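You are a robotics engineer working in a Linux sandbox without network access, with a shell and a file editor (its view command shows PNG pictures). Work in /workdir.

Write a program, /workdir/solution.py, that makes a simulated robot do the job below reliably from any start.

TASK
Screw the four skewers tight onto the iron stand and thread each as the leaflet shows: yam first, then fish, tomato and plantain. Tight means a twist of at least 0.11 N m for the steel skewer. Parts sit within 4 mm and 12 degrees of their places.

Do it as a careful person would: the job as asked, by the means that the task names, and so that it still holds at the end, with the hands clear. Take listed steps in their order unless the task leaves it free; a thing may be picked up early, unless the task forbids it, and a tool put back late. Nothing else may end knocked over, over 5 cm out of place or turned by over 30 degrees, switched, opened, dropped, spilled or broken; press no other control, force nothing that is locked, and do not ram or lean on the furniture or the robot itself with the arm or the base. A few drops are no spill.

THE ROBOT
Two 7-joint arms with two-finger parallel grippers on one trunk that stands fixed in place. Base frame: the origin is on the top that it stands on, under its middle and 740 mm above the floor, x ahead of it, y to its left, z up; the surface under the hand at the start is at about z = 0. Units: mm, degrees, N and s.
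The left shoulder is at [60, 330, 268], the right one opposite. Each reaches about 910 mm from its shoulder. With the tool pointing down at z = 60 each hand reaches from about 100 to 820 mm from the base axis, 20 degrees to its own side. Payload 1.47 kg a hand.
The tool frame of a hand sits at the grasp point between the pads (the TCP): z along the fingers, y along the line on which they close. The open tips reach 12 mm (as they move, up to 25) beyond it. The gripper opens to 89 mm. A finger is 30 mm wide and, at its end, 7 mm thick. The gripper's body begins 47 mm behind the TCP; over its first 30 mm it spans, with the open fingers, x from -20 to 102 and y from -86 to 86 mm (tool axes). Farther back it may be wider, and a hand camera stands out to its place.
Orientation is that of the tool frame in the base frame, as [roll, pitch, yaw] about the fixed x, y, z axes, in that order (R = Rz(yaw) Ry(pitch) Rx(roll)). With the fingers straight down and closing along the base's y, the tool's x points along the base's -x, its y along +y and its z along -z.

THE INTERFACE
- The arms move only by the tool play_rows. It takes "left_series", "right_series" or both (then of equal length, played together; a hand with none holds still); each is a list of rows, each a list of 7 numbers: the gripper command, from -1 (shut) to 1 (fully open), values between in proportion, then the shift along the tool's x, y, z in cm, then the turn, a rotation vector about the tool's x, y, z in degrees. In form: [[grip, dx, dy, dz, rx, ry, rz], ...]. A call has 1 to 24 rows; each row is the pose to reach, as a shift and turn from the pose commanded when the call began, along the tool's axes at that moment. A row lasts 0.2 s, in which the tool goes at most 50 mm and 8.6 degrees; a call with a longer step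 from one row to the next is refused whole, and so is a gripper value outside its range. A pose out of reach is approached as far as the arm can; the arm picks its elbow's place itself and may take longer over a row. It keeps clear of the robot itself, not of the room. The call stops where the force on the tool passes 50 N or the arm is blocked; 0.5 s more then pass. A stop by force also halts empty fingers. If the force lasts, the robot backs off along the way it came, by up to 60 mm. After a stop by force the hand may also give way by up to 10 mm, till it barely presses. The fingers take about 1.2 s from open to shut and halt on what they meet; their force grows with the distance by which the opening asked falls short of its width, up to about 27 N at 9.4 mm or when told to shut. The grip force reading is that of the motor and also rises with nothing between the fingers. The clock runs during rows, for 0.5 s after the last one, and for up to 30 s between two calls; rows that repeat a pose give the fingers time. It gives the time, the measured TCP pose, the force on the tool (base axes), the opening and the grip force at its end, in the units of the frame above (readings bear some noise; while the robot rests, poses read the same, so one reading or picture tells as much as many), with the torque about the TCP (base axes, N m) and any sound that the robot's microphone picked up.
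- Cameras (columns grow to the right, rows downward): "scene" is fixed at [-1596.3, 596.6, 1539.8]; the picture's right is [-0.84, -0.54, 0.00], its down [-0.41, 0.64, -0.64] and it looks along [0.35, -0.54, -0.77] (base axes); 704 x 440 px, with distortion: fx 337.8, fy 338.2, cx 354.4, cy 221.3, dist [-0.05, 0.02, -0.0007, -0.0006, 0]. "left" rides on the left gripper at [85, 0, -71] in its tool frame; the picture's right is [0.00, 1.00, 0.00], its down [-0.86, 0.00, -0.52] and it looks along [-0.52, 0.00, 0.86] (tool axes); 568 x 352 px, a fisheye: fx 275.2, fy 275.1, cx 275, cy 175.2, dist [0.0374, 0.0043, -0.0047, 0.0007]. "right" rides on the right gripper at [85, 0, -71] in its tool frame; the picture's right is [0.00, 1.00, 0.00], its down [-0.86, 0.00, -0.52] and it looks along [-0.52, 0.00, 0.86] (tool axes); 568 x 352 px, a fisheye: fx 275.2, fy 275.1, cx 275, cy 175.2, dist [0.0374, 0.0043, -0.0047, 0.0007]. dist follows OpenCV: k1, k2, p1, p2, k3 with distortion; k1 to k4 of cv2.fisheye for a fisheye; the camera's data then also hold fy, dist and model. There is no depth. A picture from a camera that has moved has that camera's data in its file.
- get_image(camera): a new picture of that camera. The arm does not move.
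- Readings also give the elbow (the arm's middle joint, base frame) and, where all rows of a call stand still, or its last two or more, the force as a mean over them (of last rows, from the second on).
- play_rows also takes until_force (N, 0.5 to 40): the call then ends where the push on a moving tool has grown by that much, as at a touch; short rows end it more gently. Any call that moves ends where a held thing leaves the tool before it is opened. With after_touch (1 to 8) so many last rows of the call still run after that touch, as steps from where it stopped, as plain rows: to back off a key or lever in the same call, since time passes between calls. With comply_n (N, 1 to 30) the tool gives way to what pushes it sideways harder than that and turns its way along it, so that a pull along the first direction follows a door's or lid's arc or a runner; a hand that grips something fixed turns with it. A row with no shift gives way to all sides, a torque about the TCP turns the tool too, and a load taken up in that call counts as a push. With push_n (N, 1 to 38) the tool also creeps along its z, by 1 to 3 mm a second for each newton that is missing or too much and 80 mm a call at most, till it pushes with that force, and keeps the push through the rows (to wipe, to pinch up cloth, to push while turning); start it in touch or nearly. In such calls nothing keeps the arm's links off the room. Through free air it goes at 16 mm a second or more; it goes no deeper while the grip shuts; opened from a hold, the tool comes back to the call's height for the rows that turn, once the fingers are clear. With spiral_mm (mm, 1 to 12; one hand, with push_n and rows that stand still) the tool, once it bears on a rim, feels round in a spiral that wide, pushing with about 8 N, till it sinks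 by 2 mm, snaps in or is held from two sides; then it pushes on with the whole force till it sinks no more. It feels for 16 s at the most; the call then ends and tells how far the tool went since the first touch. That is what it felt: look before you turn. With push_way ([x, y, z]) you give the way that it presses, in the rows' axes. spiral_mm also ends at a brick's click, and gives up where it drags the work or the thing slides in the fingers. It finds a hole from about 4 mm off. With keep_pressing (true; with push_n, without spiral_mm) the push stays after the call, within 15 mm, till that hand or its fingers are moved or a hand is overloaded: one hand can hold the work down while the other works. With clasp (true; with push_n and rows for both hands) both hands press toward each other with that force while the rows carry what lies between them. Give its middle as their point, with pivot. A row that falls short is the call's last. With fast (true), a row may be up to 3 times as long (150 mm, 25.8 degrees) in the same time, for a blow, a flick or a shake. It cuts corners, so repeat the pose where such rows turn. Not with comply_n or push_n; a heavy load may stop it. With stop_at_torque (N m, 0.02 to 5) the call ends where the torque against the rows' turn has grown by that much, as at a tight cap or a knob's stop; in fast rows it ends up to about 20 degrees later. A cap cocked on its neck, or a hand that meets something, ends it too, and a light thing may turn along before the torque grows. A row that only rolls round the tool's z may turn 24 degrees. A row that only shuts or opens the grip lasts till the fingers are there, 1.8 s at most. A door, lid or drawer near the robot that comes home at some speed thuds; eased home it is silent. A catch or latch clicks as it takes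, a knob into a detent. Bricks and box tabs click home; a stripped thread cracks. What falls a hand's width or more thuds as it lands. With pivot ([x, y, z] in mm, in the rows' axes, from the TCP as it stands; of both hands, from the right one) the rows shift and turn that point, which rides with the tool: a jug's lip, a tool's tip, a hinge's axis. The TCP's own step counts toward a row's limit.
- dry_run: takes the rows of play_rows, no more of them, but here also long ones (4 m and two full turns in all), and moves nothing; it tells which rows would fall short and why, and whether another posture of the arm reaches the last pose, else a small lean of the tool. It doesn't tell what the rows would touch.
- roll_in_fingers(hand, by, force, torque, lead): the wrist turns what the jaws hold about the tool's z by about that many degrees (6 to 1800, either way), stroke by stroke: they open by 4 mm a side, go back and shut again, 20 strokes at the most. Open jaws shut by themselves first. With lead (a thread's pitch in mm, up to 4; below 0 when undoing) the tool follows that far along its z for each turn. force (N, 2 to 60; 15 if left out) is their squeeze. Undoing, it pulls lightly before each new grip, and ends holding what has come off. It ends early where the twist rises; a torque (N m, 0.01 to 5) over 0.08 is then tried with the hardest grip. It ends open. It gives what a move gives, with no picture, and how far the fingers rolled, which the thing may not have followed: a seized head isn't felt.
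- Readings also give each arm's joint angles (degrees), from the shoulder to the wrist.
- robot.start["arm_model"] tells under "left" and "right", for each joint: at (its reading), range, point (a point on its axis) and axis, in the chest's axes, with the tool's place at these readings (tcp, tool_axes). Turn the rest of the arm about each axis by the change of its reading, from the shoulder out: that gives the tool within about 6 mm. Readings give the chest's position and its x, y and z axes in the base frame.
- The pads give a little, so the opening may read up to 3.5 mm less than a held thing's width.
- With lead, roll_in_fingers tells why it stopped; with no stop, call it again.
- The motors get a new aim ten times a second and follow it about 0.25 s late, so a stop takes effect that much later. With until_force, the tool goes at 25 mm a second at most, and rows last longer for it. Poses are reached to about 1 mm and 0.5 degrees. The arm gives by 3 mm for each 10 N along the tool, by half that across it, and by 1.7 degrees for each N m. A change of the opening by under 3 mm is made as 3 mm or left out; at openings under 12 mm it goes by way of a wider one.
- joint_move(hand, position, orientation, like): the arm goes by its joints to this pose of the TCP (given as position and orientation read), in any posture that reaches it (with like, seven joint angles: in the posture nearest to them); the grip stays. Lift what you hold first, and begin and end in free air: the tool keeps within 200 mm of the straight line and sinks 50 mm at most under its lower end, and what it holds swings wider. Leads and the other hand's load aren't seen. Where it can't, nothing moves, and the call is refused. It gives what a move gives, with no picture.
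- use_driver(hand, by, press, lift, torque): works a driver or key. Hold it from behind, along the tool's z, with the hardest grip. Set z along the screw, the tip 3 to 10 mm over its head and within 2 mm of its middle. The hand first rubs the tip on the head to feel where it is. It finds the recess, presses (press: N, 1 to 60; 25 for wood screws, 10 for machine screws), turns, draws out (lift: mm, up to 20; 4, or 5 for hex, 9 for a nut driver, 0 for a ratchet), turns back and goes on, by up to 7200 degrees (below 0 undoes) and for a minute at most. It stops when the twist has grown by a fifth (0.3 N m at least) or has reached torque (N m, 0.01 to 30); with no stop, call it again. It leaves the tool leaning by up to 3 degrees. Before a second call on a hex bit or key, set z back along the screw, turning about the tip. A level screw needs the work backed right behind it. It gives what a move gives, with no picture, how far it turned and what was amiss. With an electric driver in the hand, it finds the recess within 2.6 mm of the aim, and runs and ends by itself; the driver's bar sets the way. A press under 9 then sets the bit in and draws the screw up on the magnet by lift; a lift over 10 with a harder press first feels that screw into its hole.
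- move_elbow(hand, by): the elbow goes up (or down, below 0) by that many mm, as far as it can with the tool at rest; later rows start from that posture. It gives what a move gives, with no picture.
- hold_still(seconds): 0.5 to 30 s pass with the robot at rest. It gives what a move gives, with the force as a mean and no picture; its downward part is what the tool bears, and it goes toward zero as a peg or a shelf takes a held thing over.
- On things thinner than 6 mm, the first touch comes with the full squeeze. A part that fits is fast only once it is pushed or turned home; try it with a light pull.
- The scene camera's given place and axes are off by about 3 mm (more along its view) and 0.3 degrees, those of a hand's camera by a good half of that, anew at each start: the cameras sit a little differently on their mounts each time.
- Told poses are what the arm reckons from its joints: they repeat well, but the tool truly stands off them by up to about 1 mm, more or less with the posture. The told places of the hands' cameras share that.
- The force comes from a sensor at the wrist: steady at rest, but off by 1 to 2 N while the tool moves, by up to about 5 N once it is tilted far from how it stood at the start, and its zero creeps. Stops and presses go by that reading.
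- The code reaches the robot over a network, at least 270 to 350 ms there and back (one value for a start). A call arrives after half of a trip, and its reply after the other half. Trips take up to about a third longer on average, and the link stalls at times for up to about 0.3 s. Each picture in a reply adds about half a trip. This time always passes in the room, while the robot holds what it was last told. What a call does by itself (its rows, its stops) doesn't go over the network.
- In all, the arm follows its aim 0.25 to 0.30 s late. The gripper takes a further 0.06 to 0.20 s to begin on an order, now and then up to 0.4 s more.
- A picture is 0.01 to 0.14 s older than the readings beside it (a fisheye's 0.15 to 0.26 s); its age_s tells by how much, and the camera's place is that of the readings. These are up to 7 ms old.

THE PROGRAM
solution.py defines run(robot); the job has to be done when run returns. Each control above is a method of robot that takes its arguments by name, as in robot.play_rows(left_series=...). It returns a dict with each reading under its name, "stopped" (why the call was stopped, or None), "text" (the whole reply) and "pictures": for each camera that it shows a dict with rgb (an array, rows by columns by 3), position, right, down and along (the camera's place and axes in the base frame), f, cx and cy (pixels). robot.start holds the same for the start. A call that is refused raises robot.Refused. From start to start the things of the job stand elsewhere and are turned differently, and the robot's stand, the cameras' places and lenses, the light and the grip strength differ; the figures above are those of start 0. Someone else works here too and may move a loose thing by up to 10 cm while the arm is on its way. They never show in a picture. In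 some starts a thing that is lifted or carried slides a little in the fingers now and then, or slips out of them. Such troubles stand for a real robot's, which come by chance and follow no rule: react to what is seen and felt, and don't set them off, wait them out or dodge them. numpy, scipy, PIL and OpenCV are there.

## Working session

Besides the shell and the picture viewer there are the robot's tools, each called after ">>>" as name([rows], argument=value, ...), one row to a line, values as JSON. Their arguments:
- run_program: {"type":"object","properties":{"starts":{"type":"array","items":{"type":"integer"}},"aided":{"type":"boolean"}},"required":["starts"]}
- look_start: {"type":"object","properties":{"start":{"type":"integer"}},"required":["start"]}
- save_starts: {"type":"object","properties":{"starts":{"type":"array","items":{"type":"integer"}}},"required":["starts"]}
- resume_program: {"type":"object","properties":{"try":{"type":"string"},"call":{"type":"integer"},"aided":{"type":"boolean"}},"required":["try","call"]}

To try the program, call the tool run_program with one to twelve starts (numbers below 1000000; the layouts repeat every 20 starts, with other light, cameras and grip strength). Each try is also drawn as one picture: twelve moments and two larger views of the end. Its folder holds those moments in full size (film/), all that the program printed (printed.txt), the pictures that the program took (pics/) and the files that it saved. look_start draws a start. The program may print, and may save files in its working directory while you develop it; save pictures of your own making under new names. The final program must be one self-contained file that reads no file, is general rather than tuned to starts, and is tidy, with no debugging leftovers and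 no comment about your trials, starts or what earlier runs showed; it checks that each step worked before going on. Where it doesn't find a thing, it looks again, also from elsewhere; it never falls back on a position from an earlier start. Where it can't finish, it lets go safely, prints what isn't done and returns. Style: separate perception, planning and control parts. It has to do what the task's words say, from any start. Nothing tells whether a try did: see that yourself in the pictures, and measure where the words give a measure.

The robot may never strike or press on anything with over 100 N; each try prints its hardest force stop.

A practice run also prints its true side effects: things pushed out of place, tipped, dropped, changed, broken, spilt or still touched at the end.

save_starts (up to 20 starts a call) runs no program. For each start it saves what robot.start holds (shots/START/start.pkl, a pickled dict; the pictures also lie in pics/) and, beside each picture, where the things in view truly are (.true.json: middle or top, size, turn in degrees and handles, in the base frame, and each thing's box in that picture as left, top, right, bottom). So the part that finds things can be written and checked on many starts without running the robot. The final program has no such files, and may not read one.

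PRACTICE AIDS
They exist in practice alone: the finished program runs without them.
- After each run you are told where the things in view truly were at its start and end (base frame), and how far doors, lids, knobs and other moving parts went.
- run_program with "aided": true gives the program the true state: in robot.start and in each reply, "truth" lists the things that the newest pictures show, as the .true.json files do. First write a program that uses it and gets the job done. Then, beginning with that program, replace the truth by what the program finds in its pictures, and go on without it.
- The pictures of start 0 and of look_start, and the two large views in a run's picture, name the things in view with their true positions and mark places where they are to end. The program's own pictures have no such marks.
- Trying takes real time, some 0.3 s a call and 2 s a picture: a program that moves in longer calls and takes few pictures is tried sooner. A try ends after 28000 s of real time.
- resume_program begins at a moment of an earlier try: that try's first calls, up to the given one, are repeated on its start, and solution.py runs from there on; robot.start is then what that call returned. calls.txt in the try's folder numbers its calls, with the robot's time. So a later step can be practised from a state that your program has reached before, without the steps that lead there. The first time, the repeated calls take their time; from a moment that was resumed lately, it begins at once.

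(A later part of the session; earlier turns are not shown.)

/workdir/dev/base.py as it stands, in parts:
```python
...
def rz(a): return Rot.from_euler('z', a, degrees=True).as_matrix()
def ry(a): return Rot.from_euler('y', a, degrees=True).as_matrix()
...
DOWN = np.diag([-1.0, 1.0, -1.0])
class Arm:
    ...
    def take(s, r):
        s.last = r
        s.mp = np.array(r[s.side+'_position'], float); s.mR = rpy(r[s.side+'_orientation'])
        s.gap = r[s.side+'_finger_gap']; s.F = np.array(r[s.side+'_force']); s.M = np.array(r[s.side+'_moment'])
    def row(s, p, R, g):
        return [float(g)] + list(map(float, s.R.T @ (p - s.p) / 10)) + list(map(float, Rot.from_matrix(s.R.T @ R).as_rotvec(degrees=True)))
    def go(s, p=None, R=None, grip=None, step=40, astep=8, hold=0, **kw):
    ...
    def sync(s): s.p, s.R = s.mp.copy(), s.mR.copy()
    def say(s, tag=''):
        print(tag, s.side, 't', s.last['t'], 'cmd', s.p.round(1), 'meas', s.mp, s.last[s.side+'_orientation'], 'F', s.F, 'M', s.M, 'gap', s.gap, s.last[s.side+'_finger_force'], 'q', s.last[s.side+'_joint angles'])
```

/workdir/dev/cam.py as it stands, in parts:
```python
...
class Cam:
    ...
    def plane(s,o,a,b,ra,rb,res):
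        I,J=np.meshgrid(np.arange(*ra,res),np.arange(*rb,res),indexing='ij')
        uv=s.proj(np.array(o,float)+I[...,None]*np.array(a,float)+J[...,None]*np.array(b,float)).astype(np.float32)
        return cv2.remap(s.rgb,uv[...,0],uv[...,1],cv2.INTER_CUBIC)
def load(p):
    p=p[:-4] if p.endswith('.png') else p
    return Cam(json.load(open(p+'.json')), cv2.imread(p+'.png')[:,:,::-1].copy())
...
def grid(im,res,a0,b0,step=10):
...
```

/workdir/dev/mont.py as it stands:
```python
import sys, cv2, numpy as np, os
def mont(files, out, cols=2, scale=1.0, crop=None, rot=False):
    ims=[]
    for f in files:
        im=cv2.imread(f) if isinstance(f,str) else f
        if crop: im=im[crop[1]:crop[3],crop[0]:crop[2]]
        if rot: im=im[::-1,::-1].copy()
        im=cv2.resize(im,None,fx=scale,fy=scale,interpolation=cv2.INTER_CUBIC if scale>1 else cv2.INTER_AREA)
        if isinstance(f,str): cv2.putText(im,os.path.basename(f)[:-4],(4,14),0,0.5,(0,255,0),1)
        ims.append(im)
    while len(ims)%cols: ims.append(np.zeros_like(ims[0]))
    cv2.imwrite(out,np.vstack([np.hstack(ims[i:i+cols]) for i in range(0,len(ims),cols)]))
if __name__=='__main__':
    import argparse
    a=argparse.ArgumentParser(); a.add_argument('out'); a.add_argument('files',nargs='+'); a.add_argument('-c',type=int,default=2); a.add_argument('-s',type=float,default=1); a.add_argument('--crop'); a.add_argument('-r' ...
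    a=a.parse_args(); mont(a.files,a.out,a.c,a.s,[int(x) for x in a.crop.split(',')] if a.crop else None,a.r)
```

```bash
cd /workdir; D=$(ls -d runs/* | tail -1); echo $D; ls $D; cat $D/log.txt
```

```text
runs/007_start0
calls.txt
film
film.png
log.txt
pics
printed.txt
solution.py
shut left t 9.2 cmd [337.  28. 100.] meas [337.3  29.   99.9] [-179.9, 0.0, -179.9] F [-0.1 -1.  -0.2] M [-0.03 -0.02  0.  ] gap 4.9 25.1 q [47.3, 0.4, 0.0, 139.9, 0.1, 39.7, -132.6]
lifted left t 11.1 cmd [337.  28. 160.] meas [337.   27.5 160. ] [180.0, 0.0, -179.9] F [ 0.1  0.  -0.7] M [0. 0. 0.] gap 4.9 25.3 q [47.0, -6.1, 0.5, 135.7, 0.0, 50.5, -132.4]
turn -240 t 17.8 [ 289.6 -188.8  160.2] [179.9, 0.2, 59.8] F [ 0.2  0.1 -0.8] M [-0.01  0.03  0.01] gap 4.9 J [ 89  24 -27  99  12  59 118] None [([247.0, -154.0], -84.0)]
over left t 19.3 cmd [ 289.7 -188.6  127. ] meas [ 289.9 -188.4  126.7] [180.0, 0.2, 59.8] F [ 0.2  0.1 -0.7] M [-0.01  0.04  0.  ] gap 4.9 25.3 q [88.3, 26.6, -25.7, 101.7, 13.9, 54.7, 116.8]
STOPPED stopped in row 8 (left hand): the force on the tool changed by as much as was asked; the commanded pose now lies on the row's line, as far along as the tool got
touch left t 21.6 cmd [ 289.6 -188.7  115.2] meas [ 289.6 -188.7  115.2] [179.9, 0.2, 59.8] F [ 0.9 -1.2 -2.2] M [-0.01  0.02  0.01] gap 4.9 24.7 q [88.0, 27.5, -25.2, 102.2, 14.4, 53.2, 116.5]
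turn 65 t 24.2 [ 289.3 -188.5  115. ] [-179.8, -0.2, -5.1] F [ 0.3  0.1 -3.3] M [-0.03 -0.01 -0.02] gap 4.9 J [ 77  26 -13 102   7  53  57] None [([247.0, -154.0], -84.0)]
turn 65 t 25.6 [ 289.7 -188.   115. ] [-179.8, 0.2, -70.0] F [ 0.6  0.3 -2.9] M [ 0.    0.01 -0.01] gap 4.9 J [ 69  26  -3 102   2  52  -5] None [([247.0, -154.0], -84.0)]
turn 65 t 27.1 [ 290.1 -188.2  114.8] [-180.0, 0.5, -134.9] F [ 2.3  1.4 -1. ] M [ 0.09 -0.04  0.  ] gap 4.9 J [ 58  26   9 102  -5  53 -65] None [([247.0, -154.0], -84.0)]
turn 65 t 28.5 [ 290.2 -188.5  114.7] [-180.0, 0.1, 159.9] F [ 3.4 -0.4 -2. ] M [ 0.02 -0.04  0.02] gap 4.9 J [  50   27   19  102  -10   53 -127] None [([247.0, -154.0], -84.0)]
grip -0.64 29.9 16.0 0.1 F [ 0.2 -0.2 -0.1] M [0.04 0.03 0.  ]
turn -260 t 33.3 [ 289.5 -188.2  115. ] [-179.9, -0.1, 60.4] F [ 0.4  0.2 -0.2] M [-0.01  0.05  0.  ] gap 16.0 J [ 87  28 -24 102  14  54 118] None [([247.0, -154.0], -84.0)]
grip -1.00 34.7 4.9 25.1 F [ 1.9 -2.1 -0.1] M [ 0.03 -0.02  0.02]
turn 65 t 36.1 [ 289.8 -188.4  114.5] [-179.8, -0.2, -4.9] F [ 0.5 -0.3 -0.2] M [ 0.01  0.01 -0.01] gap 4.9 J [ 78  26 -14 102   7  53  56] None [([247.0, -154.0], -84.0)]
turn 65 t 37.7 [ 289.9 -188.6  114.3] [-179.8, 0.0, -70.0] F [0.7 0.1 0. ] M [0.03 0.03 0.02] gap 4.9 J [ 68  25  -2 102   1  52  -4] None [([247.0, -154.0], -84.0)]
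turn 65 t 39.1 [ 289.8 -188.6  114.1] [-179.9, 0.3, -134.8] F [ 0.4 -0.1 -0.3] M [0.06 0.01 0.  ] gap 4.9 J [ 60  26   7 102  -4  52 -66] None [([247.0, -154.0], -84.0)]
turn 65 t 40.5 [ 289.8 -188.7  113.9] [179.7, 0.2, 160.0] F [ 1.  -0.1  0. ] M [0.05 0.02 0.01] gap 4.9 J [  49   27   20  102  -11   53 -126] None [([247.0, -154.0], -84.0)]
grip -0.64 42.1 16.0 0.1 F [ 0.5 -0.4  0. ] M [0.07 0.07 0.  ]
turn -260 t 45.3 [ 289.2 -188.2  113.7] [-179.7, -0.1, 60.6] F [ 0.3 -0.2 -0.3] M [ 0.02  0.06 -0.01] gap 16.0 J [ 88  28 -25 102  14  54 117] None [([247.0, -154.0], -84.0)]
grip -1.00 47.0 4.9 25.3 F [ 1.5 -1.2 -0.2] M [-0.02 -0.05  0.  ]
turn 65 t 48.4 [ 289.9 -188.4  113.5] [180.0, -0.1, -5.1] F [ 0.4 -0.2  0.3] M [ 0.08 -0.09  0.  ] gap 4.9 J [ 77  26 -12 102   7  52  56] None [([247.0, -154.0], -84.0)]
turn 65 t 49.9 [ 289.8 -188.7  113.4] [-179.8, 0.2, -69.7] F [ 0.6  0.4 -0.2] M [ 0.    0.   -0.03] gap 4.9 J [ 69  26  -3 102   1  52  -4] None [([247.0, -154.0], -84.0)]
turn 65 t 51.3 [ 289.8 -188.6  113.2] [179.9, 0.1, -134.9] F [ 0.3  0.5 -0.2] M [ 0.01 -0.11 -0.02] gap 4.9 J [ 58  26   9 102  -5  52 -65] None [([247.0, -154.0], -84.0)]
turn 65 t 52.7 [ 289.9 -188.5  113. ] [179.8, 0.1, 159.9] F [ 0.5 -0.3  0. ] M [ 0.04  0.05 -0.01] gap 4.9 J [  50   27   19  102  -11   53 -127] None [([247.0, -154.0], -84.0)]
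grip -0.64 54.1 16.0 0.0 F [ 0.3 -0.2  0. ] M [ 0.05  0.05 -0.01]
turn -260 t 58.2 [ 289.8 -188.7  113.2] [-179.9, -0.4, 60.3] F [ 0.3 -0.3 -0.2] M [ 0.05  0.04 -0.01] gap 16.0 J [ 87  28 -24 102  13  54 118] None [([247.0, -154.0], -84.0)]
grip -1.00 59.6 4.9 25.2 F [-0.7  0.3 -0.3] M [ 0.04  0.   -0.02]
turn 65 t 61.1 [ 290.4 -188.5  112.7] [-179.9, -0.1, -5.0] F [ 1.2 -3.  -0.3] M [-0.09 -0.04  0.01] gap 4.9 J [ 78  26 -14 102   7  52  56] None [([247.0, -154.0], -84.0)]
turn 65 t 62.5 [ 289.9 -189.   112.6] [-179.8, -0.1, -69.8] F [ 1.6 -2.7 -0.1] M [-0.04  0.08  0.02] gap 4.9 J [ 68  26  -2 102   1  52  -4] None [([247.0, -154.0], -84.0)]
turn 65 t 64.0 [ 289.5 -188.7  112.7] [180.0, 0.1, -134.9] F [-1.6 -1.9 -0.3] M [0.01 0.   0.02] gap 4.9 J [ 59  26   8 102  -5  52 -66] None [([247.0, -154.0], -84.0)]
turn 65 t 65.5 [ 289.5 -188.3  112.4] [180.0, -0.1, 160.1] F [-1.9 -1.5  0. ] M [ 0.01  0.07 -0.01] gap 4.9 J [  50   27   18  102  -10   53 -127] None [([247.0, -154.0], -84.0)]
grip -0.64 67.8 16.0 0.0 F [ 0.2 -0.1  0. ] M [ 0.02  0.03 -0.01]
turn -260 t 71.1 [ 289.4 -188.8  111.9] [-179.8, -0.2, 60.3] F [-0.1 -0.6 -0.2] M [ 0.09 -0.02 -0.01] gap 16.0 J [ 88  28 -25 102  14  53 117] None [([247.0, -154.0], -84.0)]
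grip -1.00 72.7 4.9 25.0 F [ 1.3 -0.9  0. ] M [-0.03 -0.02 -0.02]
turn 65 t 74.2 [ 288.7 -188.3  112.6] [180.0, 0.1, -4.9] F [-0.9  1.   2.3] M [ 0.06  0.07 -0.01] gap 4.9 J [ 77  26 -12 102   7  52  57] None [([247.0, -154.0], -84.0)]
turn 65 t 75.6 [ 289.7 -188.5  112.5] [-179.8, 0.0, -69.9] F [0.  0.3 2.3] M [0.01 0.01 0.01] gap 4.9 J [ 69  26  -3 103   2  52  -5] None [([247.0, -154.0], -84.0)]
turn 65 t 77.5 [ 289.3 -189.   112.3] [180.0, 0.1, -135.0] F [ 1.5 -2.4  0.6] M [-0.01 -0.04 -0.01] gap 4.9 J [ 58  26   9 102  -5  52 -65] None [([247.0, -154.0], -84.0)]
turn 65 t 78.9 [ 288.7 -188.1  112.1] [179.7, 0.0, 160.2] F [-0.3 -1.1  1. ] M [-0.13  0.05 -0.01] gap 4.9 J [  50   27   19  102  -11   53 -126] None [([247.0, -154.0], -84.0)]
grip -0.64 80.4 16.0 0.0 F [ 0.2 -0.1 -0.2] M [ 0.03  0.04 -0.01]
turn -260 t 83.6 [ 289.5 -188.8  112.1] [-180.0, -0.4, 60.3] F [ 0.2  0.4 -0.4] M [-0.05  0.04 -0.01] gap 16.0 J [ 87  28 -24 102  13  53 118] None [([247.0, -154.0], -84.0)]
grip -1.00 85.2 4.9 25.0 F [ 1.5 -1.3 -0.1] M [ 0.   -0.01  0.  ]
turn 65 t 86.7 [ 288.8 -188.5  111.8] [-179.9, -0.2, -4.9] F [0.6 0.2 0.2] M [-0.02  0.03  0.01] gap 4.9 J [ 79  26 -14 103   8  52  56] None [([247.0, -154.0], -84.0)]
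turn 65 t 88.2 [ 289.8 -188.3  111.6] [-179.9, 0.2, -69.8] F [1.1 1.7 2.4] M [ 0.06 -0.01 -0.03] gap 4.9 J [ 68  26  -2 102   1  52  -4] None [([247.0, -154.0], -84.0)]
turn 65 t 89.7 [ 289.7 -188.7  111.5] [-179.9, 0.3, -134.9] F [-0.1  0.5  2.1] M [ 0.04  0.   -0.01] gap 4.9 J [ 59  26   8 102  -5  52 -66] None [([247.0, -154.0], -84.0)]
turn 65 t 91.1 [ 289.2 -188.1  111.4] [180.0, 0.1, 160.1] F [-0.3  1.   2.8] M [ 0.05 -0.01  0.04] gap 4.9 J [  50   27   18  103  -10   52 -127] None [([247.0, -154.0], -84.0)]
grip -0.64 92.5 16.0 0.0 F [ 0.2 -0.3 -0.1] M [0.05 0.02 0.  ]
turn -260 t 95.8 [ 290.  -187.9  111.2] [-179.9, -0.1, 60.3] F [0.2 0.5 0. ] M [-0.06  0.02  0.  ] gap 16.0 J [ 87  28 -24 102  14  53 117] None [([247.0, -154.0], -84.0)]
grip -1.00 97.3 4.9 25.0 F [1.7 1.  0. ] M [-0.01 -0.04  0.  ]
turn 65 t 98.7 [ 288.1 -188.3  111. ] [-179.9, 0.1, -4.9] F [-1.5  1.3  0.4] M [-0.01  0.01 -0.05] gap 4.9 J [ 79  26 -14 102   8  52  56] None [([247.0, -154.0], -84.0)]
turn 65 t 100.1 [ 289.8 -188.3  111. ] [-179.8, 0.1, -69.8] F [0.  0.3 1.8] M [-0.04  0.03 -0.01] gap 4.9 J [ 68  26  -2 102   1  52  -4] None [([247.0, -154.0], -84.0)]
turn 65 t 101.6 [ 289.8 -188.4  110.8] [-180.0, 0.1, -135.0] F [-0.3  0.4  2.8] M [-0.02  0.08  0.02] gap 4.9 J [ 59  26   8 102  -5  52 -66] None [([247.0, -154.0], -84.0)]
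turn 65 t 103.0 [ 288.8 -188.3  110.5] [179.9, 0.1, 160.0] F [-0.7  0.8  2.8] M [-0.02 -0.03  0.05] gap 4.9 J [  50   27   18  103  -11   52 -127] None [([247.0, -154.0], -84.0)]
grip -0.64 104.2 16.0 0.1 F [ 0.   0.  -0.2] M [0.01 0.   0.  ]
turn -260 t 107.5 [ 289.5 -188.2  110. ] [-179.9, -0.1, 60.4] F [-0.1 -0.4 -0.1] M [ 0.06 -0.02  0.  ] gap 16.0 J [ 88  28 -25 102  14  53 117] None [([247.0, -154.0], -84.0)]
grip -1.00 109.1 4.9 24.5 F [ 1.9 -1.4  0.1] M [0.   0.01 0.01]
turn 65 t 110.6 [ 288.7 -188.4  109.8] [-179.9, 0.1, -5.2] F [-1.3 -0.4  0.1] M [-0.02  0.02 -0.01] gap 4.9 J [ 77  26 -12 103   7  52  56] None [([247.0, -154.0], -84.0)]
turn 65 t 112.0 [ 289.9 -187.9  110.2] [-179.9, 0.1, -69.8] F [ 0.2 -0.4  0. ] M [ 0.01  0.05 -0.02] gap 4.9 J [ 68  26  -2 103   1  52  -5] None [([247.0, -154.0], -84.0)]
turn 65 t 113.5 [ 289.3 -189.   110. ] [-179.9, -0.1, -135.0] F [ 1.5 -1.4  1.8] M [ 0.03 -0.03  0.03] gap 4.9 J [ 60  26   8 103  -4  52 -66] None [([247.0, -154.0], -84.0)]
turn 65 t 114.9 [ 288.9 -188.5  109.8] [179.7, -0.1, 160.0] F [0.7 0.5 3.2] M [-0.09 -0.09  0.02] gap 4.9 J [  49   27   20  102  -12   53 -126] None [([247.0, -154.0], -84.0)]
grip -0.64 116.4 16.0 0.0 F [ 0.1 -0.2  0. ] M [0.03 0.01 0.  ]
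turn -260 t 119.6 [ 289.  -187.9  109.2] [-179.8, -0.2, 60.3] F [0. 0. 0.] M [ 0.01  0.   -0.01] gap 16.0 J [ 88  28 -25 102  15  53 117] None [([247.0, -154.0], -84.0)]
grip -1.00 121.3 4.9 25.2 F [ 0.7 -0.3  0.1] M [-0.04 -0.01 -0.01]
turn 10 t 122.4 [ 289.6 -188.9  109. ] [179.9, -0.2, 50.1] F [ 1.2 -2.4 -0.3] M [ 0.01 -0.05  0.05] gap 4.9 J [ 87  28 -23 102  13  52 108] None [([247.0, -154.0], -84.0)]
turn 10 t 123.5 [ 289.7 -188.8  109. ] [-180.0, -0.3, 40.2] F [ 0.5 -0.2  0. ] M [-0.03 -0.05  0.01] gap 4.9 J [ 85  28 -22 102  12  52  98] None [([247.0, -154.0], -84.0)]
turn 10 t 124.5 [ 289.7 -188.8  109. ] [-179.9, -0.3, 30.2] F [ 0.3  0.4 -0.1] M [ 0.    0.01 -0.03] gap 4.9 J [ 83  27 -20 102  11  52  89] None [([247.0, -154.0], -84.0)]
turn 10 t 125.5 [ 289.6 -188.7  109. ] [-179.9, -0.4, 20.1] F [ 0.1  0.3 -0.1] M [0.02 0.02 0.03] gap 4.9 J [ 82  27 -18 102  10  52  80] None [([247.0, -154.0], -84.0)]
turn 10 t 126.6 [ 289.6 -188.7  109. ] [-179.8, 0.0, 10.3] F [-0.2  0.2  0.1] M [0.   0.07 0.01] gap 4.9 J [ 80  27 -16 102   9  52  71] None [([247.0, -154.0], -84.0)]
turn 10 t 127.6 [ 289.4 -188.6  109. ] [-179.9, -0.1, 0.3] F [-0.5  0.6  0. ] M [-0.01  0.01 -0.01] gap 4.9 J [ 78  27 -14 102   8  52  61] None [([247.0, -154.0], -84.0)]
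turn 10 t 128.7 [ 289.5 -188.5  109. ] [-179.9, -0.1, -9.7] F [-0.1  0.1 -0.1] M [0.04 0.   0.01] gap 4.9 J [ 76  26 -12 103   6  52  52] None [([247.0, -154.0], -84.0)]
turn 10 t 129.7 [ 289.4 -188.4  109. ] [-179.9, -0.1, -20.0] F [ 0.1  0.3 -0.2] M [-0.03  0.07  0.06] gap 4.9 J [ 75  26 -10 103   5  52  43] None [([247.0, -154.0], -84.0)]
PIC end
```

```bash
cd /workdir; cat >> dev/base.py <<'EOF'

def G(mm): return mm/89*2-1
LOG = open('log.txt', 'w')
_print = print
def print(*a): _print(*a, file=LOG, flush=True)
EOF
cat > dev/explore5.py <<'EOF'
def run(robot):
    L = Arm(robot, 'left')
    P = np.array([289.7, -188.6, 110.])
    def st(r): return [(t['centre'][:2], t['yaw']) for t in r['truth'] if 'stand' in t['name']]
    def yaw(R): return np.degrees(np.arctan2(-R[1,0], -R[0,0]))
    def test(g, thr, per):
        L.go(P, rz(180) @ DOWN, grip=G(16), astep=8)
        L.go(grip=g)
        M0 = L.M[2]; y0 = yaw(L.mR)
        n = 12
        r = robot.play_rows(left_series=[[g,0,0,0,0,0,per*(i+1)] for i in range(n)], stop_at_torque=thr); L.take(r)
        if r['stopped']: L.sync()
        else: L.R = L.R @ rz(per*n)
        print('g %.1f thr' % g, thr, 'per', per, 'M0', M0, 'turned %.1f' % ((y0 - yaw(L.mR) + 180) % 360 - 180), 'M', L.M, 'F', L.F, r['stopped'], st(r))
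        L.go(grip=G(16))
    L.grip = -1; L.go(grip=G(16))
    for thr in (0.02, 0.04, 0.06): test(G(16), thr, 4)
    for per in (2, 8):
        for thr in (0.06, 0.08, 0.10, 0.12, 0.14, 0.16, 0.19, 0.23): test(-1, thr, per)
    L.go(P, rz(180) @ DOWN, grip=G(16), astep=8)
    for tq in (0.11, 0.2):
        r = robot.roll_in_fingers(hand='left', by=120, force=60, torque=tq, lead=1.0); L.take(r); L.sync(); L.say()
        print([l for l in r['text'].split('\n') if not l.startswith(('left_', 'right_', 'chest', 't:'))], st(r))
EOF
cat dev/base.py dev/explore5.py > solution.py
```

```text
(no output)
```

>>> resume_program(try="runs/007_start0", call=74, aided=true)

```text
start 0: the program ran to its end; ended at 320 s after 80 calls; force stops 0; side effects: none; picture: runs/008_start0/film.png
truly, at the start (base frame, mm): iron skewer stand middle [247.0, -154.0, 13.0], turned -84.0 degrees; yam chunk middle [209.0, 202.0, 15.0], turned -90.0 degrees; fish chunk middle [198.0, -312.0, 15.0], turned -90.0 degrees; cherry tomato middle [198.0, -378.0, 17.0], turned -90.0 degrees; plantain chunk middle [273.0, 202.0, 14.0], turned -90.0 degrees; yam chunk middle [209.0, 144.0, 15.0], turned -90.0 degrees; fish chunk middle [256.0, -312.0, 15.0], turned -90.0 degrees; cherry tomato middle [256.0, -378.0, 17.0], turned -90.0 degrees; plantain chunk middle [273.0, 144.0, 14.0], turned -90.0 degrees; yam chunk middle [209.0, 86.0, 15.0], turned -90.0 degrees; fish chunk middle [314.0, -312.0, 15.0], turned -90.0 degrees; cherry tomato middle [314.0, -378.0, 17.0], turned -90.0 degrees; plantain chunk middle [273.0, 86.0, 14.0], turned -90.0 degrees; yam chunk middle [209.0, 28.0, 15.0], turned -90.0 degrees; fish chunk middle [372.0, -312.0, 15.0], turned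 -90.0 degrees; cherry tomato middle [372.0, -378.0, 17.0], turned -90.0 degrees
truly, at the end (base frame, mm): iron skewer stand middle [247.0, -154.0, 13.0], turned -84.0 degrees; yam chunk middle [209.0, 203.0, 15.0], turned -90.0 degrees; fish chunk middle [198.0, -312.0, 15.0], turned -90.0 degrees; cherry tomato middle [198.0, -378.0, 17.0], turned -90.0 degrees; plantain chunk middle [273.0, 203.0, 14.0], turned -90.0 degrees; yam chunk middle [209.0, 145.0, 15.0], turned -90.0 degrees; fish chunk middle [256.0, -312.0, 15.0], turned -90.0 degrees; cherry tomato middle [256.0, -378.0, 17.0], turned -90.0 degrees; plantain chunk middle [273.0, 145.0, 14.0], turned -90.0 degrees; yam chunk middle [209.0, 87.0, 15.0], turned -90.0 degrees; fish chunk middle [314.0, -312.0, 15.0], turned -90.0 degrees; cherry tomato middle [314.0, -378.0, 17.0], turned -90.0 degrees; plantain chunk middle [273.0, 87.0, 14.0], turned -90.0 degrees; yam chunk middle [209.0, 29.0, 15.0], turned -90.0 degrees; fish chunk middle [372.0, -312.0, 15.0], turned -90.0 degrees; cherry tomato middle [372.0, -378.0, 17.0], turned -90.0 degrees
```

```bash
cd /workdir; D=$(ls -d runs/* | tail -1); echo $D; cat $D/log.txt
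```

```text
runs/008_start0
g -0.6 thr 0.02 per 4 M0 0.01 turned 48.0 M [0.02 0.04 0.  ] F [ 0.3 -0.1 -0.3] None [([247.0, -154.0], -84.0)]
g -0.6 thr 0.04 per 4 M0 0.0 turned 47.9 M [-0.02  0.01  0.01] F [0.1 0.2 0. ] None [([247.0, -154.0], -84.0)]
g -0.6 thr 0.06 per 4 M0 0.0 turned 47.8 M [0.06 0.05 0.  ] F [ 0.3 -0.3  0.3] None [([247.0, -154.0], -84.0)]
g -1.0 thr 0.06 per 2 M0 0.0 turned 23.9 M [-0.02  0.02  0.04] F [ 0.3  0.4 -0.2] None [([247.0, -154.0], -84.0)]
g -1.0 thr 0.08 per 2 M0 0.0 turned 23.8 M [-0.02  0.03  0.03] F [ 0.  -0.1  0.1] None [([247.0, -154.0], -84.0)]
g -1.0 thr 0.1 per 2 M0 -0.01 turned 23.6 M [0.   0.03 0.03] F [0.3 0.3 0. ] None [([247.0, -154.0], -84.0)]
g -1.0 thr 0.12 per 2 M0 -0.01 turned 23.8 M [-0.03  0.03  0.03] F [0.  0.1 0. ] None [([247.0, -154.0], -84.0)]
g -1.0 thr 0.14 per 2 M0 0.0 turned 24.0 M [0.   0.01 0.03] F [ 0.1  0.4 -0.1] None [([247.0, -154.0], -84.0)]
g -1.0 thr 0.16 per 2 M0 -0.01 turned 24.0 M [-0.02  0.05  0.04] F [-0.4  0.5  0.3] None [([247.0, -154.0], -84.0)]
g -1.0 thr 0.19 per 2 M0 -0.01 turned 23.9 M [0.02 0.01 0.03] F [0.3 0.2 0. ] None [([247.0, -154.0], -84.0)]
g -1.0 thr 0.23 per 2 M0 -0.01 turned 23.8 M [-0.01  0.05  0.02] F [0.2 0.2 0. ] None [([247.0, -154.0], -84.0)]
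g -1.0 thr 0.06 per 8 M0 -0.01 turned 59.9 M [-0.04  0.05 -0.02] F [0.4 0.1 0.2] stopped in row 9 (left hand): the torque grew by the amount asked; the commanded pose is now the measured one [([247.0, -154.0], -84.0)]
g -1.0 thr 0.08 per 8 M0 -0.01 turned 95.9 M [0.01 0.03 0.01] F [0.4 0.1 0.2] None [([247.0, -154.0], -84.0)]
g -1.0 thr 0.1 per 8 M0 0.0 turned 96.2 M [0.04 0.06 0.04] F [0.3 3.  1.3] None [([247.0, -154.0], -84.0)]
g -1.0 thr 0.12 per 8 M0 -0.01 turned 95.6 M [0.01 0.01 0.  ] F [2.  1.3 0.4] None [([247.0, -154.0], -84.0)]
g -1.0 thr 0.14 per 8 M0 -0.02 turned 96.0 M [0.01 0.05 0.01] F [1.  0.1 0.5] None [([247.0, -154.0], -84.0)]
g -1.0 thr 0.16 per 8 M0 -0.01 turned 95.8 M [-0.02  0.01  0.01] F [1.7 1.2 0.8] None [([247.0, -154.0], -84.0)]
g -1.0 thr 0.19 per 8 M0 -0.02 turned 96.1 M [-0.01  0.02  0.01] F [0.5 0.4 0.3] None [([247.0, -154.0], -84.0)]
g -1.0 thr 0.23 per 8 M0 -0.01 turned 95.9 M [0.02 0.06 0.04] F [1.7 1.2 0.5] None [([247.0, -154.0], -84.0)]
 left t 311.1 cmd [ 289.9 -188.6  109.6] meas [ 289.9 -188.6  109.6] [179.9, 0.1, -120.1] F [-0.2  0.   0.4] M [ 0.01 -0.02  0.  ] gap 12.8 0.0 q [49.3, 27.2, 19.2, 102.3, -10.9, 52.4, -46.8]
['fingers rolled: 120.0', 'strokes: 2'] [([247.0, -154.0], -84.0)]
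 left t 319.4 cmd [ 289.3 -188.1  109.6] meas [ 289.3 -188.1  109.6] [179.8, 0.1, 120.1] F [0.1 0.3 0.3] M [-0.03  0.01 -0.01] gap 12.8 0.0 q [27.0, 34.8, 46.6, 101.6, -30.0, 56.8, -154.4]
['fingers rolled: 120.0', 'strokes: 2'] [([247.0, -154.0], -84.0)]
```

```bash
cd /workdir; cat > dev/explore6.py <<'EOF'
def jm(a, p, R, like=None):
    kw = {} if like is None else {'like': like}
    r = a.robot.joint_move(hand=a.side, position=list(map(float, p)), orientation=list(map(float, Rot.from_matrix(R).as_euler('xyz', degrees=True))), **kw); a.take(r); a.sync(); a.say('jm')
def run(robot):
    L, R = Arm(robot, 'left'), Arm(robot, 'right')
    def shot(a, tag):
        r = robot.get_image(camera=a.side); print('PIC', tag); return r
    R.go([290, -330, 250], DOWN)
    jm(R, [290, -300, 280], rz(90) @ ry(-35) @ DOWN)
    R.go([290, -230, 330], rz(90) @ ry(-59) @ DOWN); R.say()
    L.go([330, -70, 190], DOWN, grip=G(24)); L.say()
    shot(R, 'a')
    L.go([330, -70, 240], DOWN); L.say()
    shot(R, 'b')
    L.go([270, -70, 200], DOWN); L.say()
    shot(R, 'b')
    L.go([290, -50, 200], rz(90) @ DOWN); L.say()
    shot(R, 'c')
    L.go(grip=G(48)); L.say()
    shot(R, 'd')
    L.go([290, -50, 200], rz(180) @ DOWN); L.say()
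    shot(R, 'e')
EOF
cat dev/base.py dev/explore6.py > solution.py
```

```text
(no output)
```

>>> run_program(starts=[0], aided=true)

```text
start 0: the program ran to its end; ended at 26 s after 15 calls; force stops 0; side effects: none; picture: runs/009_start0/film.png
truly, at the start (base frame, mm): iron skewer stand middle [247.0, -154.0, 13.0], turned -84.0 degrees; yam chunk middle [209.0, 202.0, 15.0], turned -90.0 degrees; fish chunk middle [198.0, -312.0, 15.0], turned -90.0 degrees; cherry tomato middle [198.0, -378.0, 17.0], turned -90.0 degrees; plantain chunk middle [273.0, 202.0, 14.0], turned -90.0 degrees; yam chunk middle [209.0, 144.0, 15.0], turned -90.0 degrees; fish chunk middle [256.0, -312.0, 15.0], turned -90.0 degrees; cherry tomato middle [256.0, -378.0, 17.0], turned -90.0 degrees; plantain chunk middle [273.0, 144.0, 14.0], turned -90.0 degrees; yam chunk middle [209.0, 86.0, 15.0], turned -90.0 degrees; fish chunk middle [314.0, -312.0, 15.0], turned -90.0 degrees; cherry tomato middle [314.0, -378.0, 17.0], turned -90.0 degrees; plantain chunk middle [273.0, 86.0, 14.0], turned -90.0 degrees; yam chunk middle [209.0, 28.0, 15.0], turned -90.0 degrees; fish chunk middle [372.0, -312.0, 15.0], turned -90.0 degrees; cherry tomato middle [372.0, -378.0, 17.0], turned -90.0 degrees
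truly, at the end (base frame, mm): iron skewer stand middle [247.0, -154.0, 13.0], turned -84.0 degrees; yam chunk middle [209.0, 202.0, 15.0], turned -90.0 degrees; fish chunk middle [198.0, -312.0, 15.0], turned -90.0 degrees; plantain chunk middle [273.0, 202.0, 14.0], turned -90.0 degrees; yam chunk middle [209.0, 144.0, 15.0], turned -90.0 degrees; fish chunk middle [256.0, -312.0, 15.0], turned -90.0 degrees; plantain chunk middle [273.0, 144.0, 14.0], turned -90.0 degrees; yam chunk middle [209.0, 86.0, 15.0], turned -90.0 degrees; fish chunk middle [314.0, -312.0, 15.0], turned -90.0 degrees; cherry tomato middle [314.0, -378.0, 17.0], turned -90.0 degrees; plantain chunk middle [273.0, 86.0, 14.0], turned -90.0 degrees; yam chunk middle [209.0, 28.0, 15.0], turned -90.0 degrees; fish chunk middle [372.0, -312.0, 15.0], turned -90.0 degrees; cherry tomato middle [372.0, -378.0, 17.0], turned -90.0 degrees; plantain chunk middle [292.0, 17.0, 14.0], turned -78.0 degrees; steel skewer middle [337.0, 202.0, 66.0], turned -90.0 degrees
```

```bash
cd /workdir; D=$(ls -d runs/* | tail -1); echo $D; cat $D/log.txt; python3 dev/mont.py pics/m1.png $(ls $D/pics/*_right.png | sed -n 2,9p) -c 3 -s 1.15 -r
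```

```text
runs/009_start0
jm right t 8.3 cmd [ 290.4 -300.2  280.2] meas [ 290.4 -300.2  280.2] [-179.8, 34.9, -89.7] F [-0.1  0.7 -0.3] M [-0.07  0.02 -0.05] gap 88.7 0.1 q [-75.7, -55.2, 32.0, 145.1, 45.4, 115.3, 35.5]
 right t 9.9 cmd [ 290. -230.  330.] meas [ 290.  -229.7  330.2] [179.6, 59.1, -90.5] F [0.2 0.5 0. ] M [-0.05  0.04 -0.05] gap 88.7 0.1 q [-72.6, -50.7, 28.4, 147.1, 58.5, 128.9, 43.5]
 left t 12.4 cmd [330. -70. 190.] meas [329.7 -70.  190. ] [179.8, -0.1, -179.8] F [ 0.3 -0.2  0.2] M [0.03 0.03 0.  ] gap 23.9 0.2 q [51.7, 4.8, 4.5, 117.7, -0.5, 57.7, -123.4]
PIC a
 left t 14.2 cmd [330. -70. 240.] meas [330.  -69.9 240. ] [179.9, -0.1, -179.9] F [ 0.2  0.2 -0.3] M [-0.02  0.03  0.  ] gap 23.9 0.0 q [51.2, 2.1, 4.9, 112.5, -0.2, 65.5, -123.8]
PIC b
 left t 15.9 cmd [270. -70. 200.] meas [270.2 -70.  199.9] [179.9, 0.0, -179.8] F [-0.1  0.1 -0.2] M [-0.01 -0.01  0.  ] gap 23.9 0.1 q [53.9, -1.6, 8.4, 123.6, 0.2, 58.1, -117.7]
PIC b
 left t 19.7 cmd [290. -50. 200.] meas [289.8 -49.  199.3] [179.9, -0.2, -90.0] F [ 0.4 -0.1 -0.1] M [0.02 0.06 0.  ] gap 23.9 0.1 q [49.0, -3.3, 9.6, 125.6, 0.9, 57.5, -32.0]
PIC c
 left t 21.8 cmd [290. -50. 200.] meas [289.9 -49.1 199.5] [179.9, -0.2, -90.2] F [ 0.4  0.  -0.1] M [0.01 0.06 0.  ] gap 48.1 0.1 q [49.0, -3.3, 9.5, 125.5, 0.8, 57.6, -32.1]
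PIC d
 left t 25.6 cmd [290. -50. 200.] meas [289.4 -49.9 199.7] [179.9, -0.1, 0.1] F [ 0.2 -0.1  0. ] M [0.03 0.03 0.  ] gap 48.1 0.2 q [45.4, -3.2, 13.3, 125.4, 0.9, 57.7, 58.3]
PIC e
```

View /workdir/pics/m1.png

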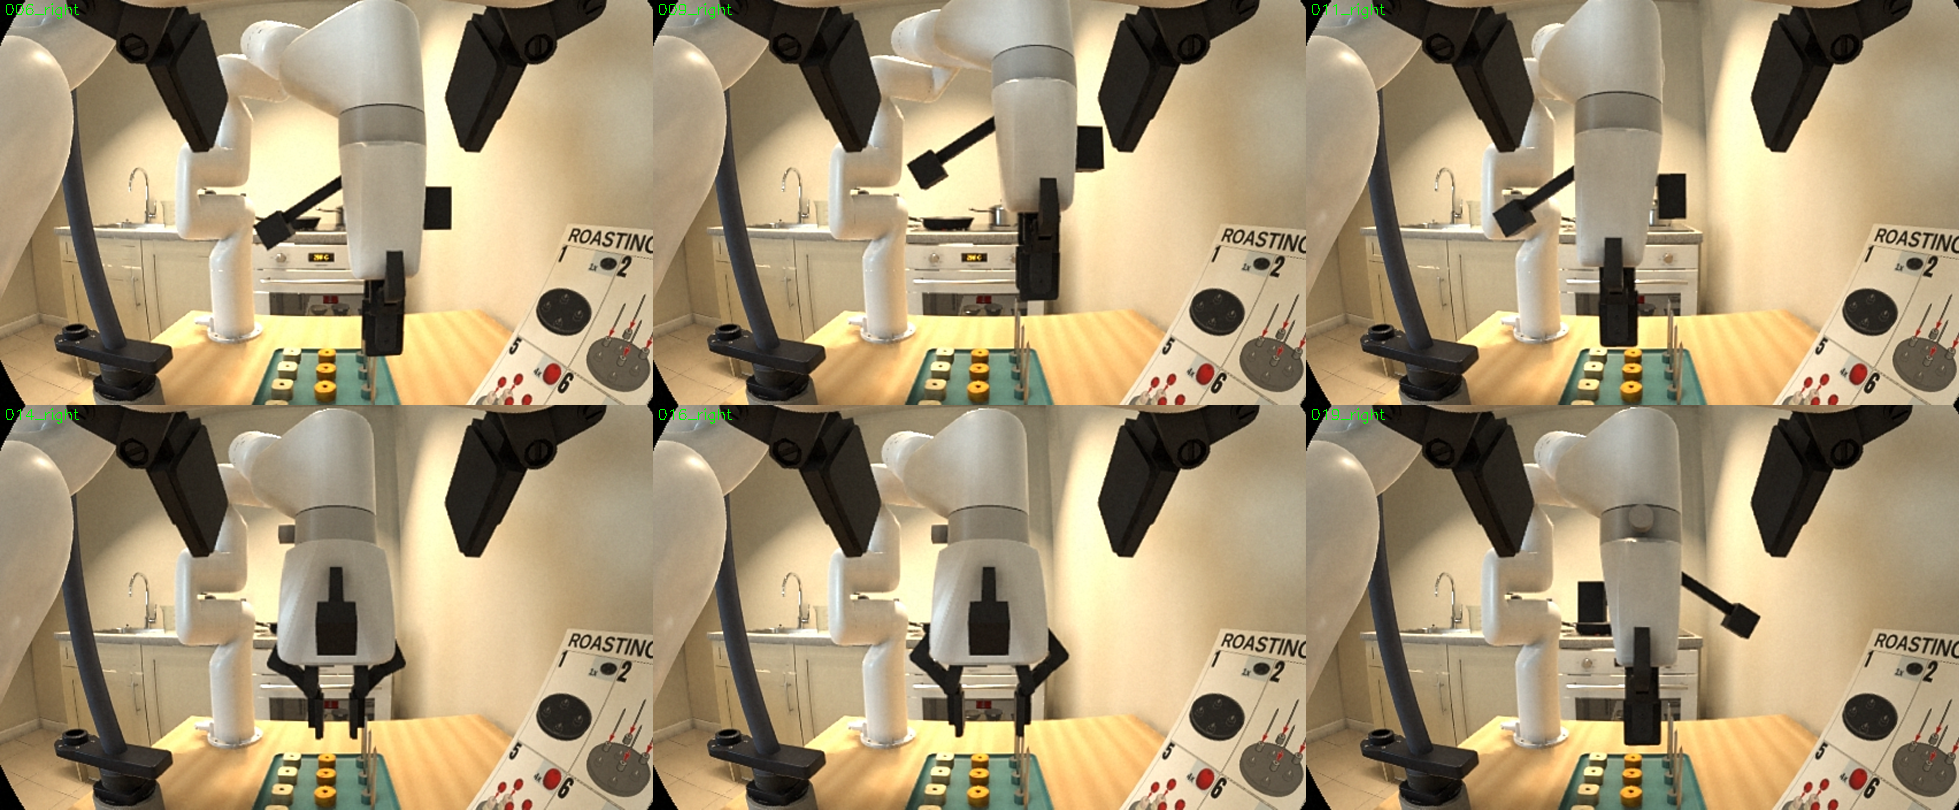

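```bash
cd /workdir; cat > dev/t2.py <<'EOF'
import sys; sys.path.insert(0,'dev')
from cam import *
import glob
F=sorted(glob.glob('runs/009_start0/pics/*_right.png'))[1:]
res=0.35
# rows: tool z, columns: tool x
a=grid(load(F[2]).plane([270.2,-70,199.9],[0,0,-1],[-1,0,0],(-190,40),(-80,120),res),res,-190,-80,20)
b=grid(load(F[3]).plane([289.8,-49,199.3],[0,0,-1],[-1,0,0],(-190,40),(-90,90),res),res,-190,-90,20)
c=grid(load(F[4]).plane([289.8,-49,199.3],[0,0,-1],[-1,0,0],(-190,40),(-90,90),res),res,-190,-90,20)
cv2.imwrite('pics/t.png',np.hstack([a,b,c])[:,:,::-1])
EOF
python3 dev/t2.py
```

```text
(no output)
```

View /workdir/pics/t.png

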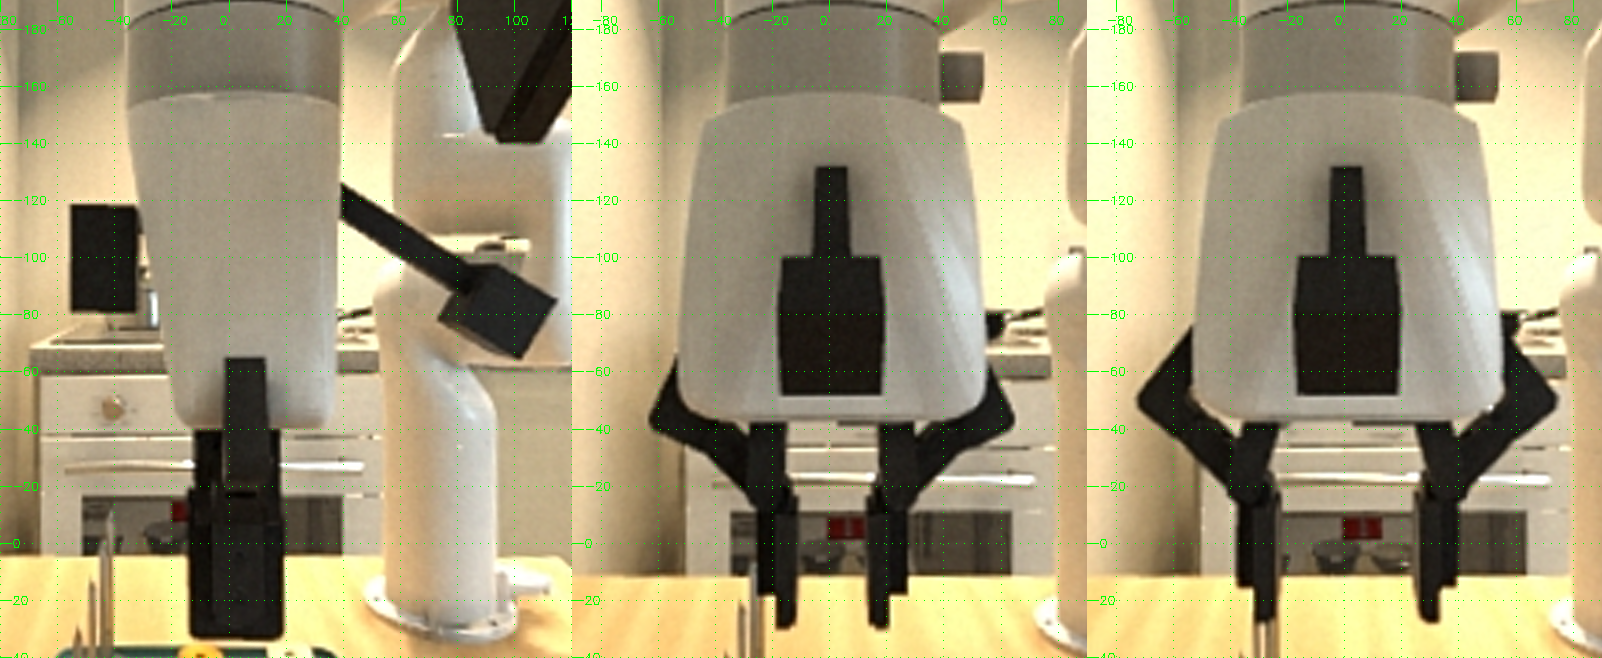

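```bash
cd /workdir; cat > dev/explore7.py <<'EOF'
def run(robot):
    L = Arm(robot, 'left')
    def st(r): return [(t['centre'][:2], t['yaw']) for t in r['truth'] if 'stand' in t['name']]
    def shot(a, tag):
        r = robot.get_image(camera=a.side); print('PIC', tag); return r
    def extra(r): return [l for l in r['text'].split('\n') if not l.startswith(('left', 'right', 'chest', 't:'))]
    A = np.array([289.7, -188.6, 0]); C = np.array([-15, 0, 25.])
    def pose(phi, z):
        R = rz(phi) @ ry(45) @ DOWN
        return A + [0, 0, z] - R @ C, R
    L.grip = -1; L.go(grip=G(40))
    L.go(L.p + [0, 0, 80])
    L.go(R=rz(125) @ DOWN) if False else None
    for a in (-20+360-360, 0): pass
    # unwind the wrist to a lean toward the left shoulder
    y = np.degrees(np.arctan2(-L.R[1,0], -L.R[0,0])); print('yaw', y)
    L.go(*pose(130, 165)); L.say('high'); shot(L, 'high')
    L.go(*pose(130, 70)); L.say('mid'); shot(L, 'mid')
    r = L.go(*pose(130, 18.5), step=5, until_force=4); L.say('low'); shot(L, 'low')
    for thr in (0.06, 0.09, 0.12, 0.15, 0.18, 0.22, 0.26, 0.32):
        L.go(grip=-1); L.say('shut')
        rows = [L.row(*pose(130 - 2*(i+1), 18.5), -1) for i in range(20)]
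        r = robot.play_rows(left_series=rows, stop_at_torque=thr); L.take(r)
        if r['stopped']: L.sync()
        else: L.p, L.R = pose(90, 18.5)
        phi = np.degrees(np.arctan2(-L.mR[0,1], L.mR[1,1]))
        print('thr', thr, 'phi', round(phi,1), 'F', L.F, 'M', L.M, extra(r), st(r))
        if thr == 0.06: shot(L, 'shut')
        L.go(grip=G(34))
        L.go(*pose(130, 18.5))
    L.go(*pose(130, 165))
EOF
cat dev/base.py dev/explore7.py > solution.py
```

```text
(no output)
```

>>> resume_program(try="runs/007_start0", call=74, aided=true)

```text
start 0: the program ran to its end; ended at 210 s after 42 calls; force stops 0; side effects: none; picture: runs/010_start0/film.png
truly, at the start (base frame, mm): iron skewer stand middle [247.0, -154.0, 13.0], turned -84.0 degrees; yam chunk middle [209.0, 202.0, 15.0], turned -90.0 degrees; fish chunk middle [198.0, -312.0, 15.0], turned -90.0 degrees; cherry tomato middle [198.0, -378.0, 17.0], turned -90.0 degrees; plantain chunk middle [273.0, 202.0, 14.0], turned -90.0 degrees; yam chunk middle [209.0, 144.0, 15.0], turned -90.0 degrees; fish chunk middle [256.0, -312.0, 15.0], turned -90.0 degrees; cherry tomato middle [256.0, -378.0, 17.0], turned -90.0 degrees; plantain chunk middle [273.0, 144.0, 14.0], turned -90.0 degrees; yam chunk middle [209.0, 86.0, 15.0], turned -90.0 degrees; fish chunk middle [314.0, -312.0, 15.0], turned -90.0 degrees; cherry tomato middle [314.0, -378.0, 17.0], turned -90.0 degrees; plantain chunk middle [273.0, 86.0, 14.0], turned -90.0 degrees; yam chunk middle [209.0, 28.0, 15.0], turned -90.0 degrees; fish chunk middle [372.0, -312.0, 15.0], turned -90.0 degrees; cherry tomato middle [372.0, -378.0, 17.0], turned -90.0 degrees
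truly, at the end (base frame, mm): iron skewer stand middle [247.0, -154.0, 13.0], turned -84.0 degrees; yam chunk middle [209.0, 203.0, 15.0], turned -90.0 degrees; fish chunk middle [198.0, -312.0, 15.0], turned -90.0 degrees; cherry tomato middle [198.0, -378.0, 17.0], turned -90.0 degrees; yam chunk middle [209.0, 145.0, 15.0], turned -90.0 degrees; fish chunk middle [256.0, -312.0, 15.0], turned -90.0 degrees; cherry tomato middle [256.0, -378.0, 17.0], turned -90.0 degrees; plantain chunk middle [273.0, 145.0, 14.0], turned -90.0 degrees; yam chunk middle [209.0, 87.0, 15.0], turned -90.0 degrees; fish chunk middle [314.0, -312.0, 15.0], turned -90.0 degrees; cherry tomato middle [314.0, -378.0, 17.0], turned -90.0 degrees; plantain chunk middle [273.0, 87.0, 14.0], turned -90.0 degrees; yam chunk middle [209.0, 29.0, 15.0], turned -90.0 degrees; fish chunk middle [372.0, -312.0, 15.0], turned -90.0 degrees; cherry tomato middle [372.0, -378.0, 17.0], turned -90.0 degrees; plantain chunk middle [292.0, 18.0, 14.0], turned -78.0 degrees
```

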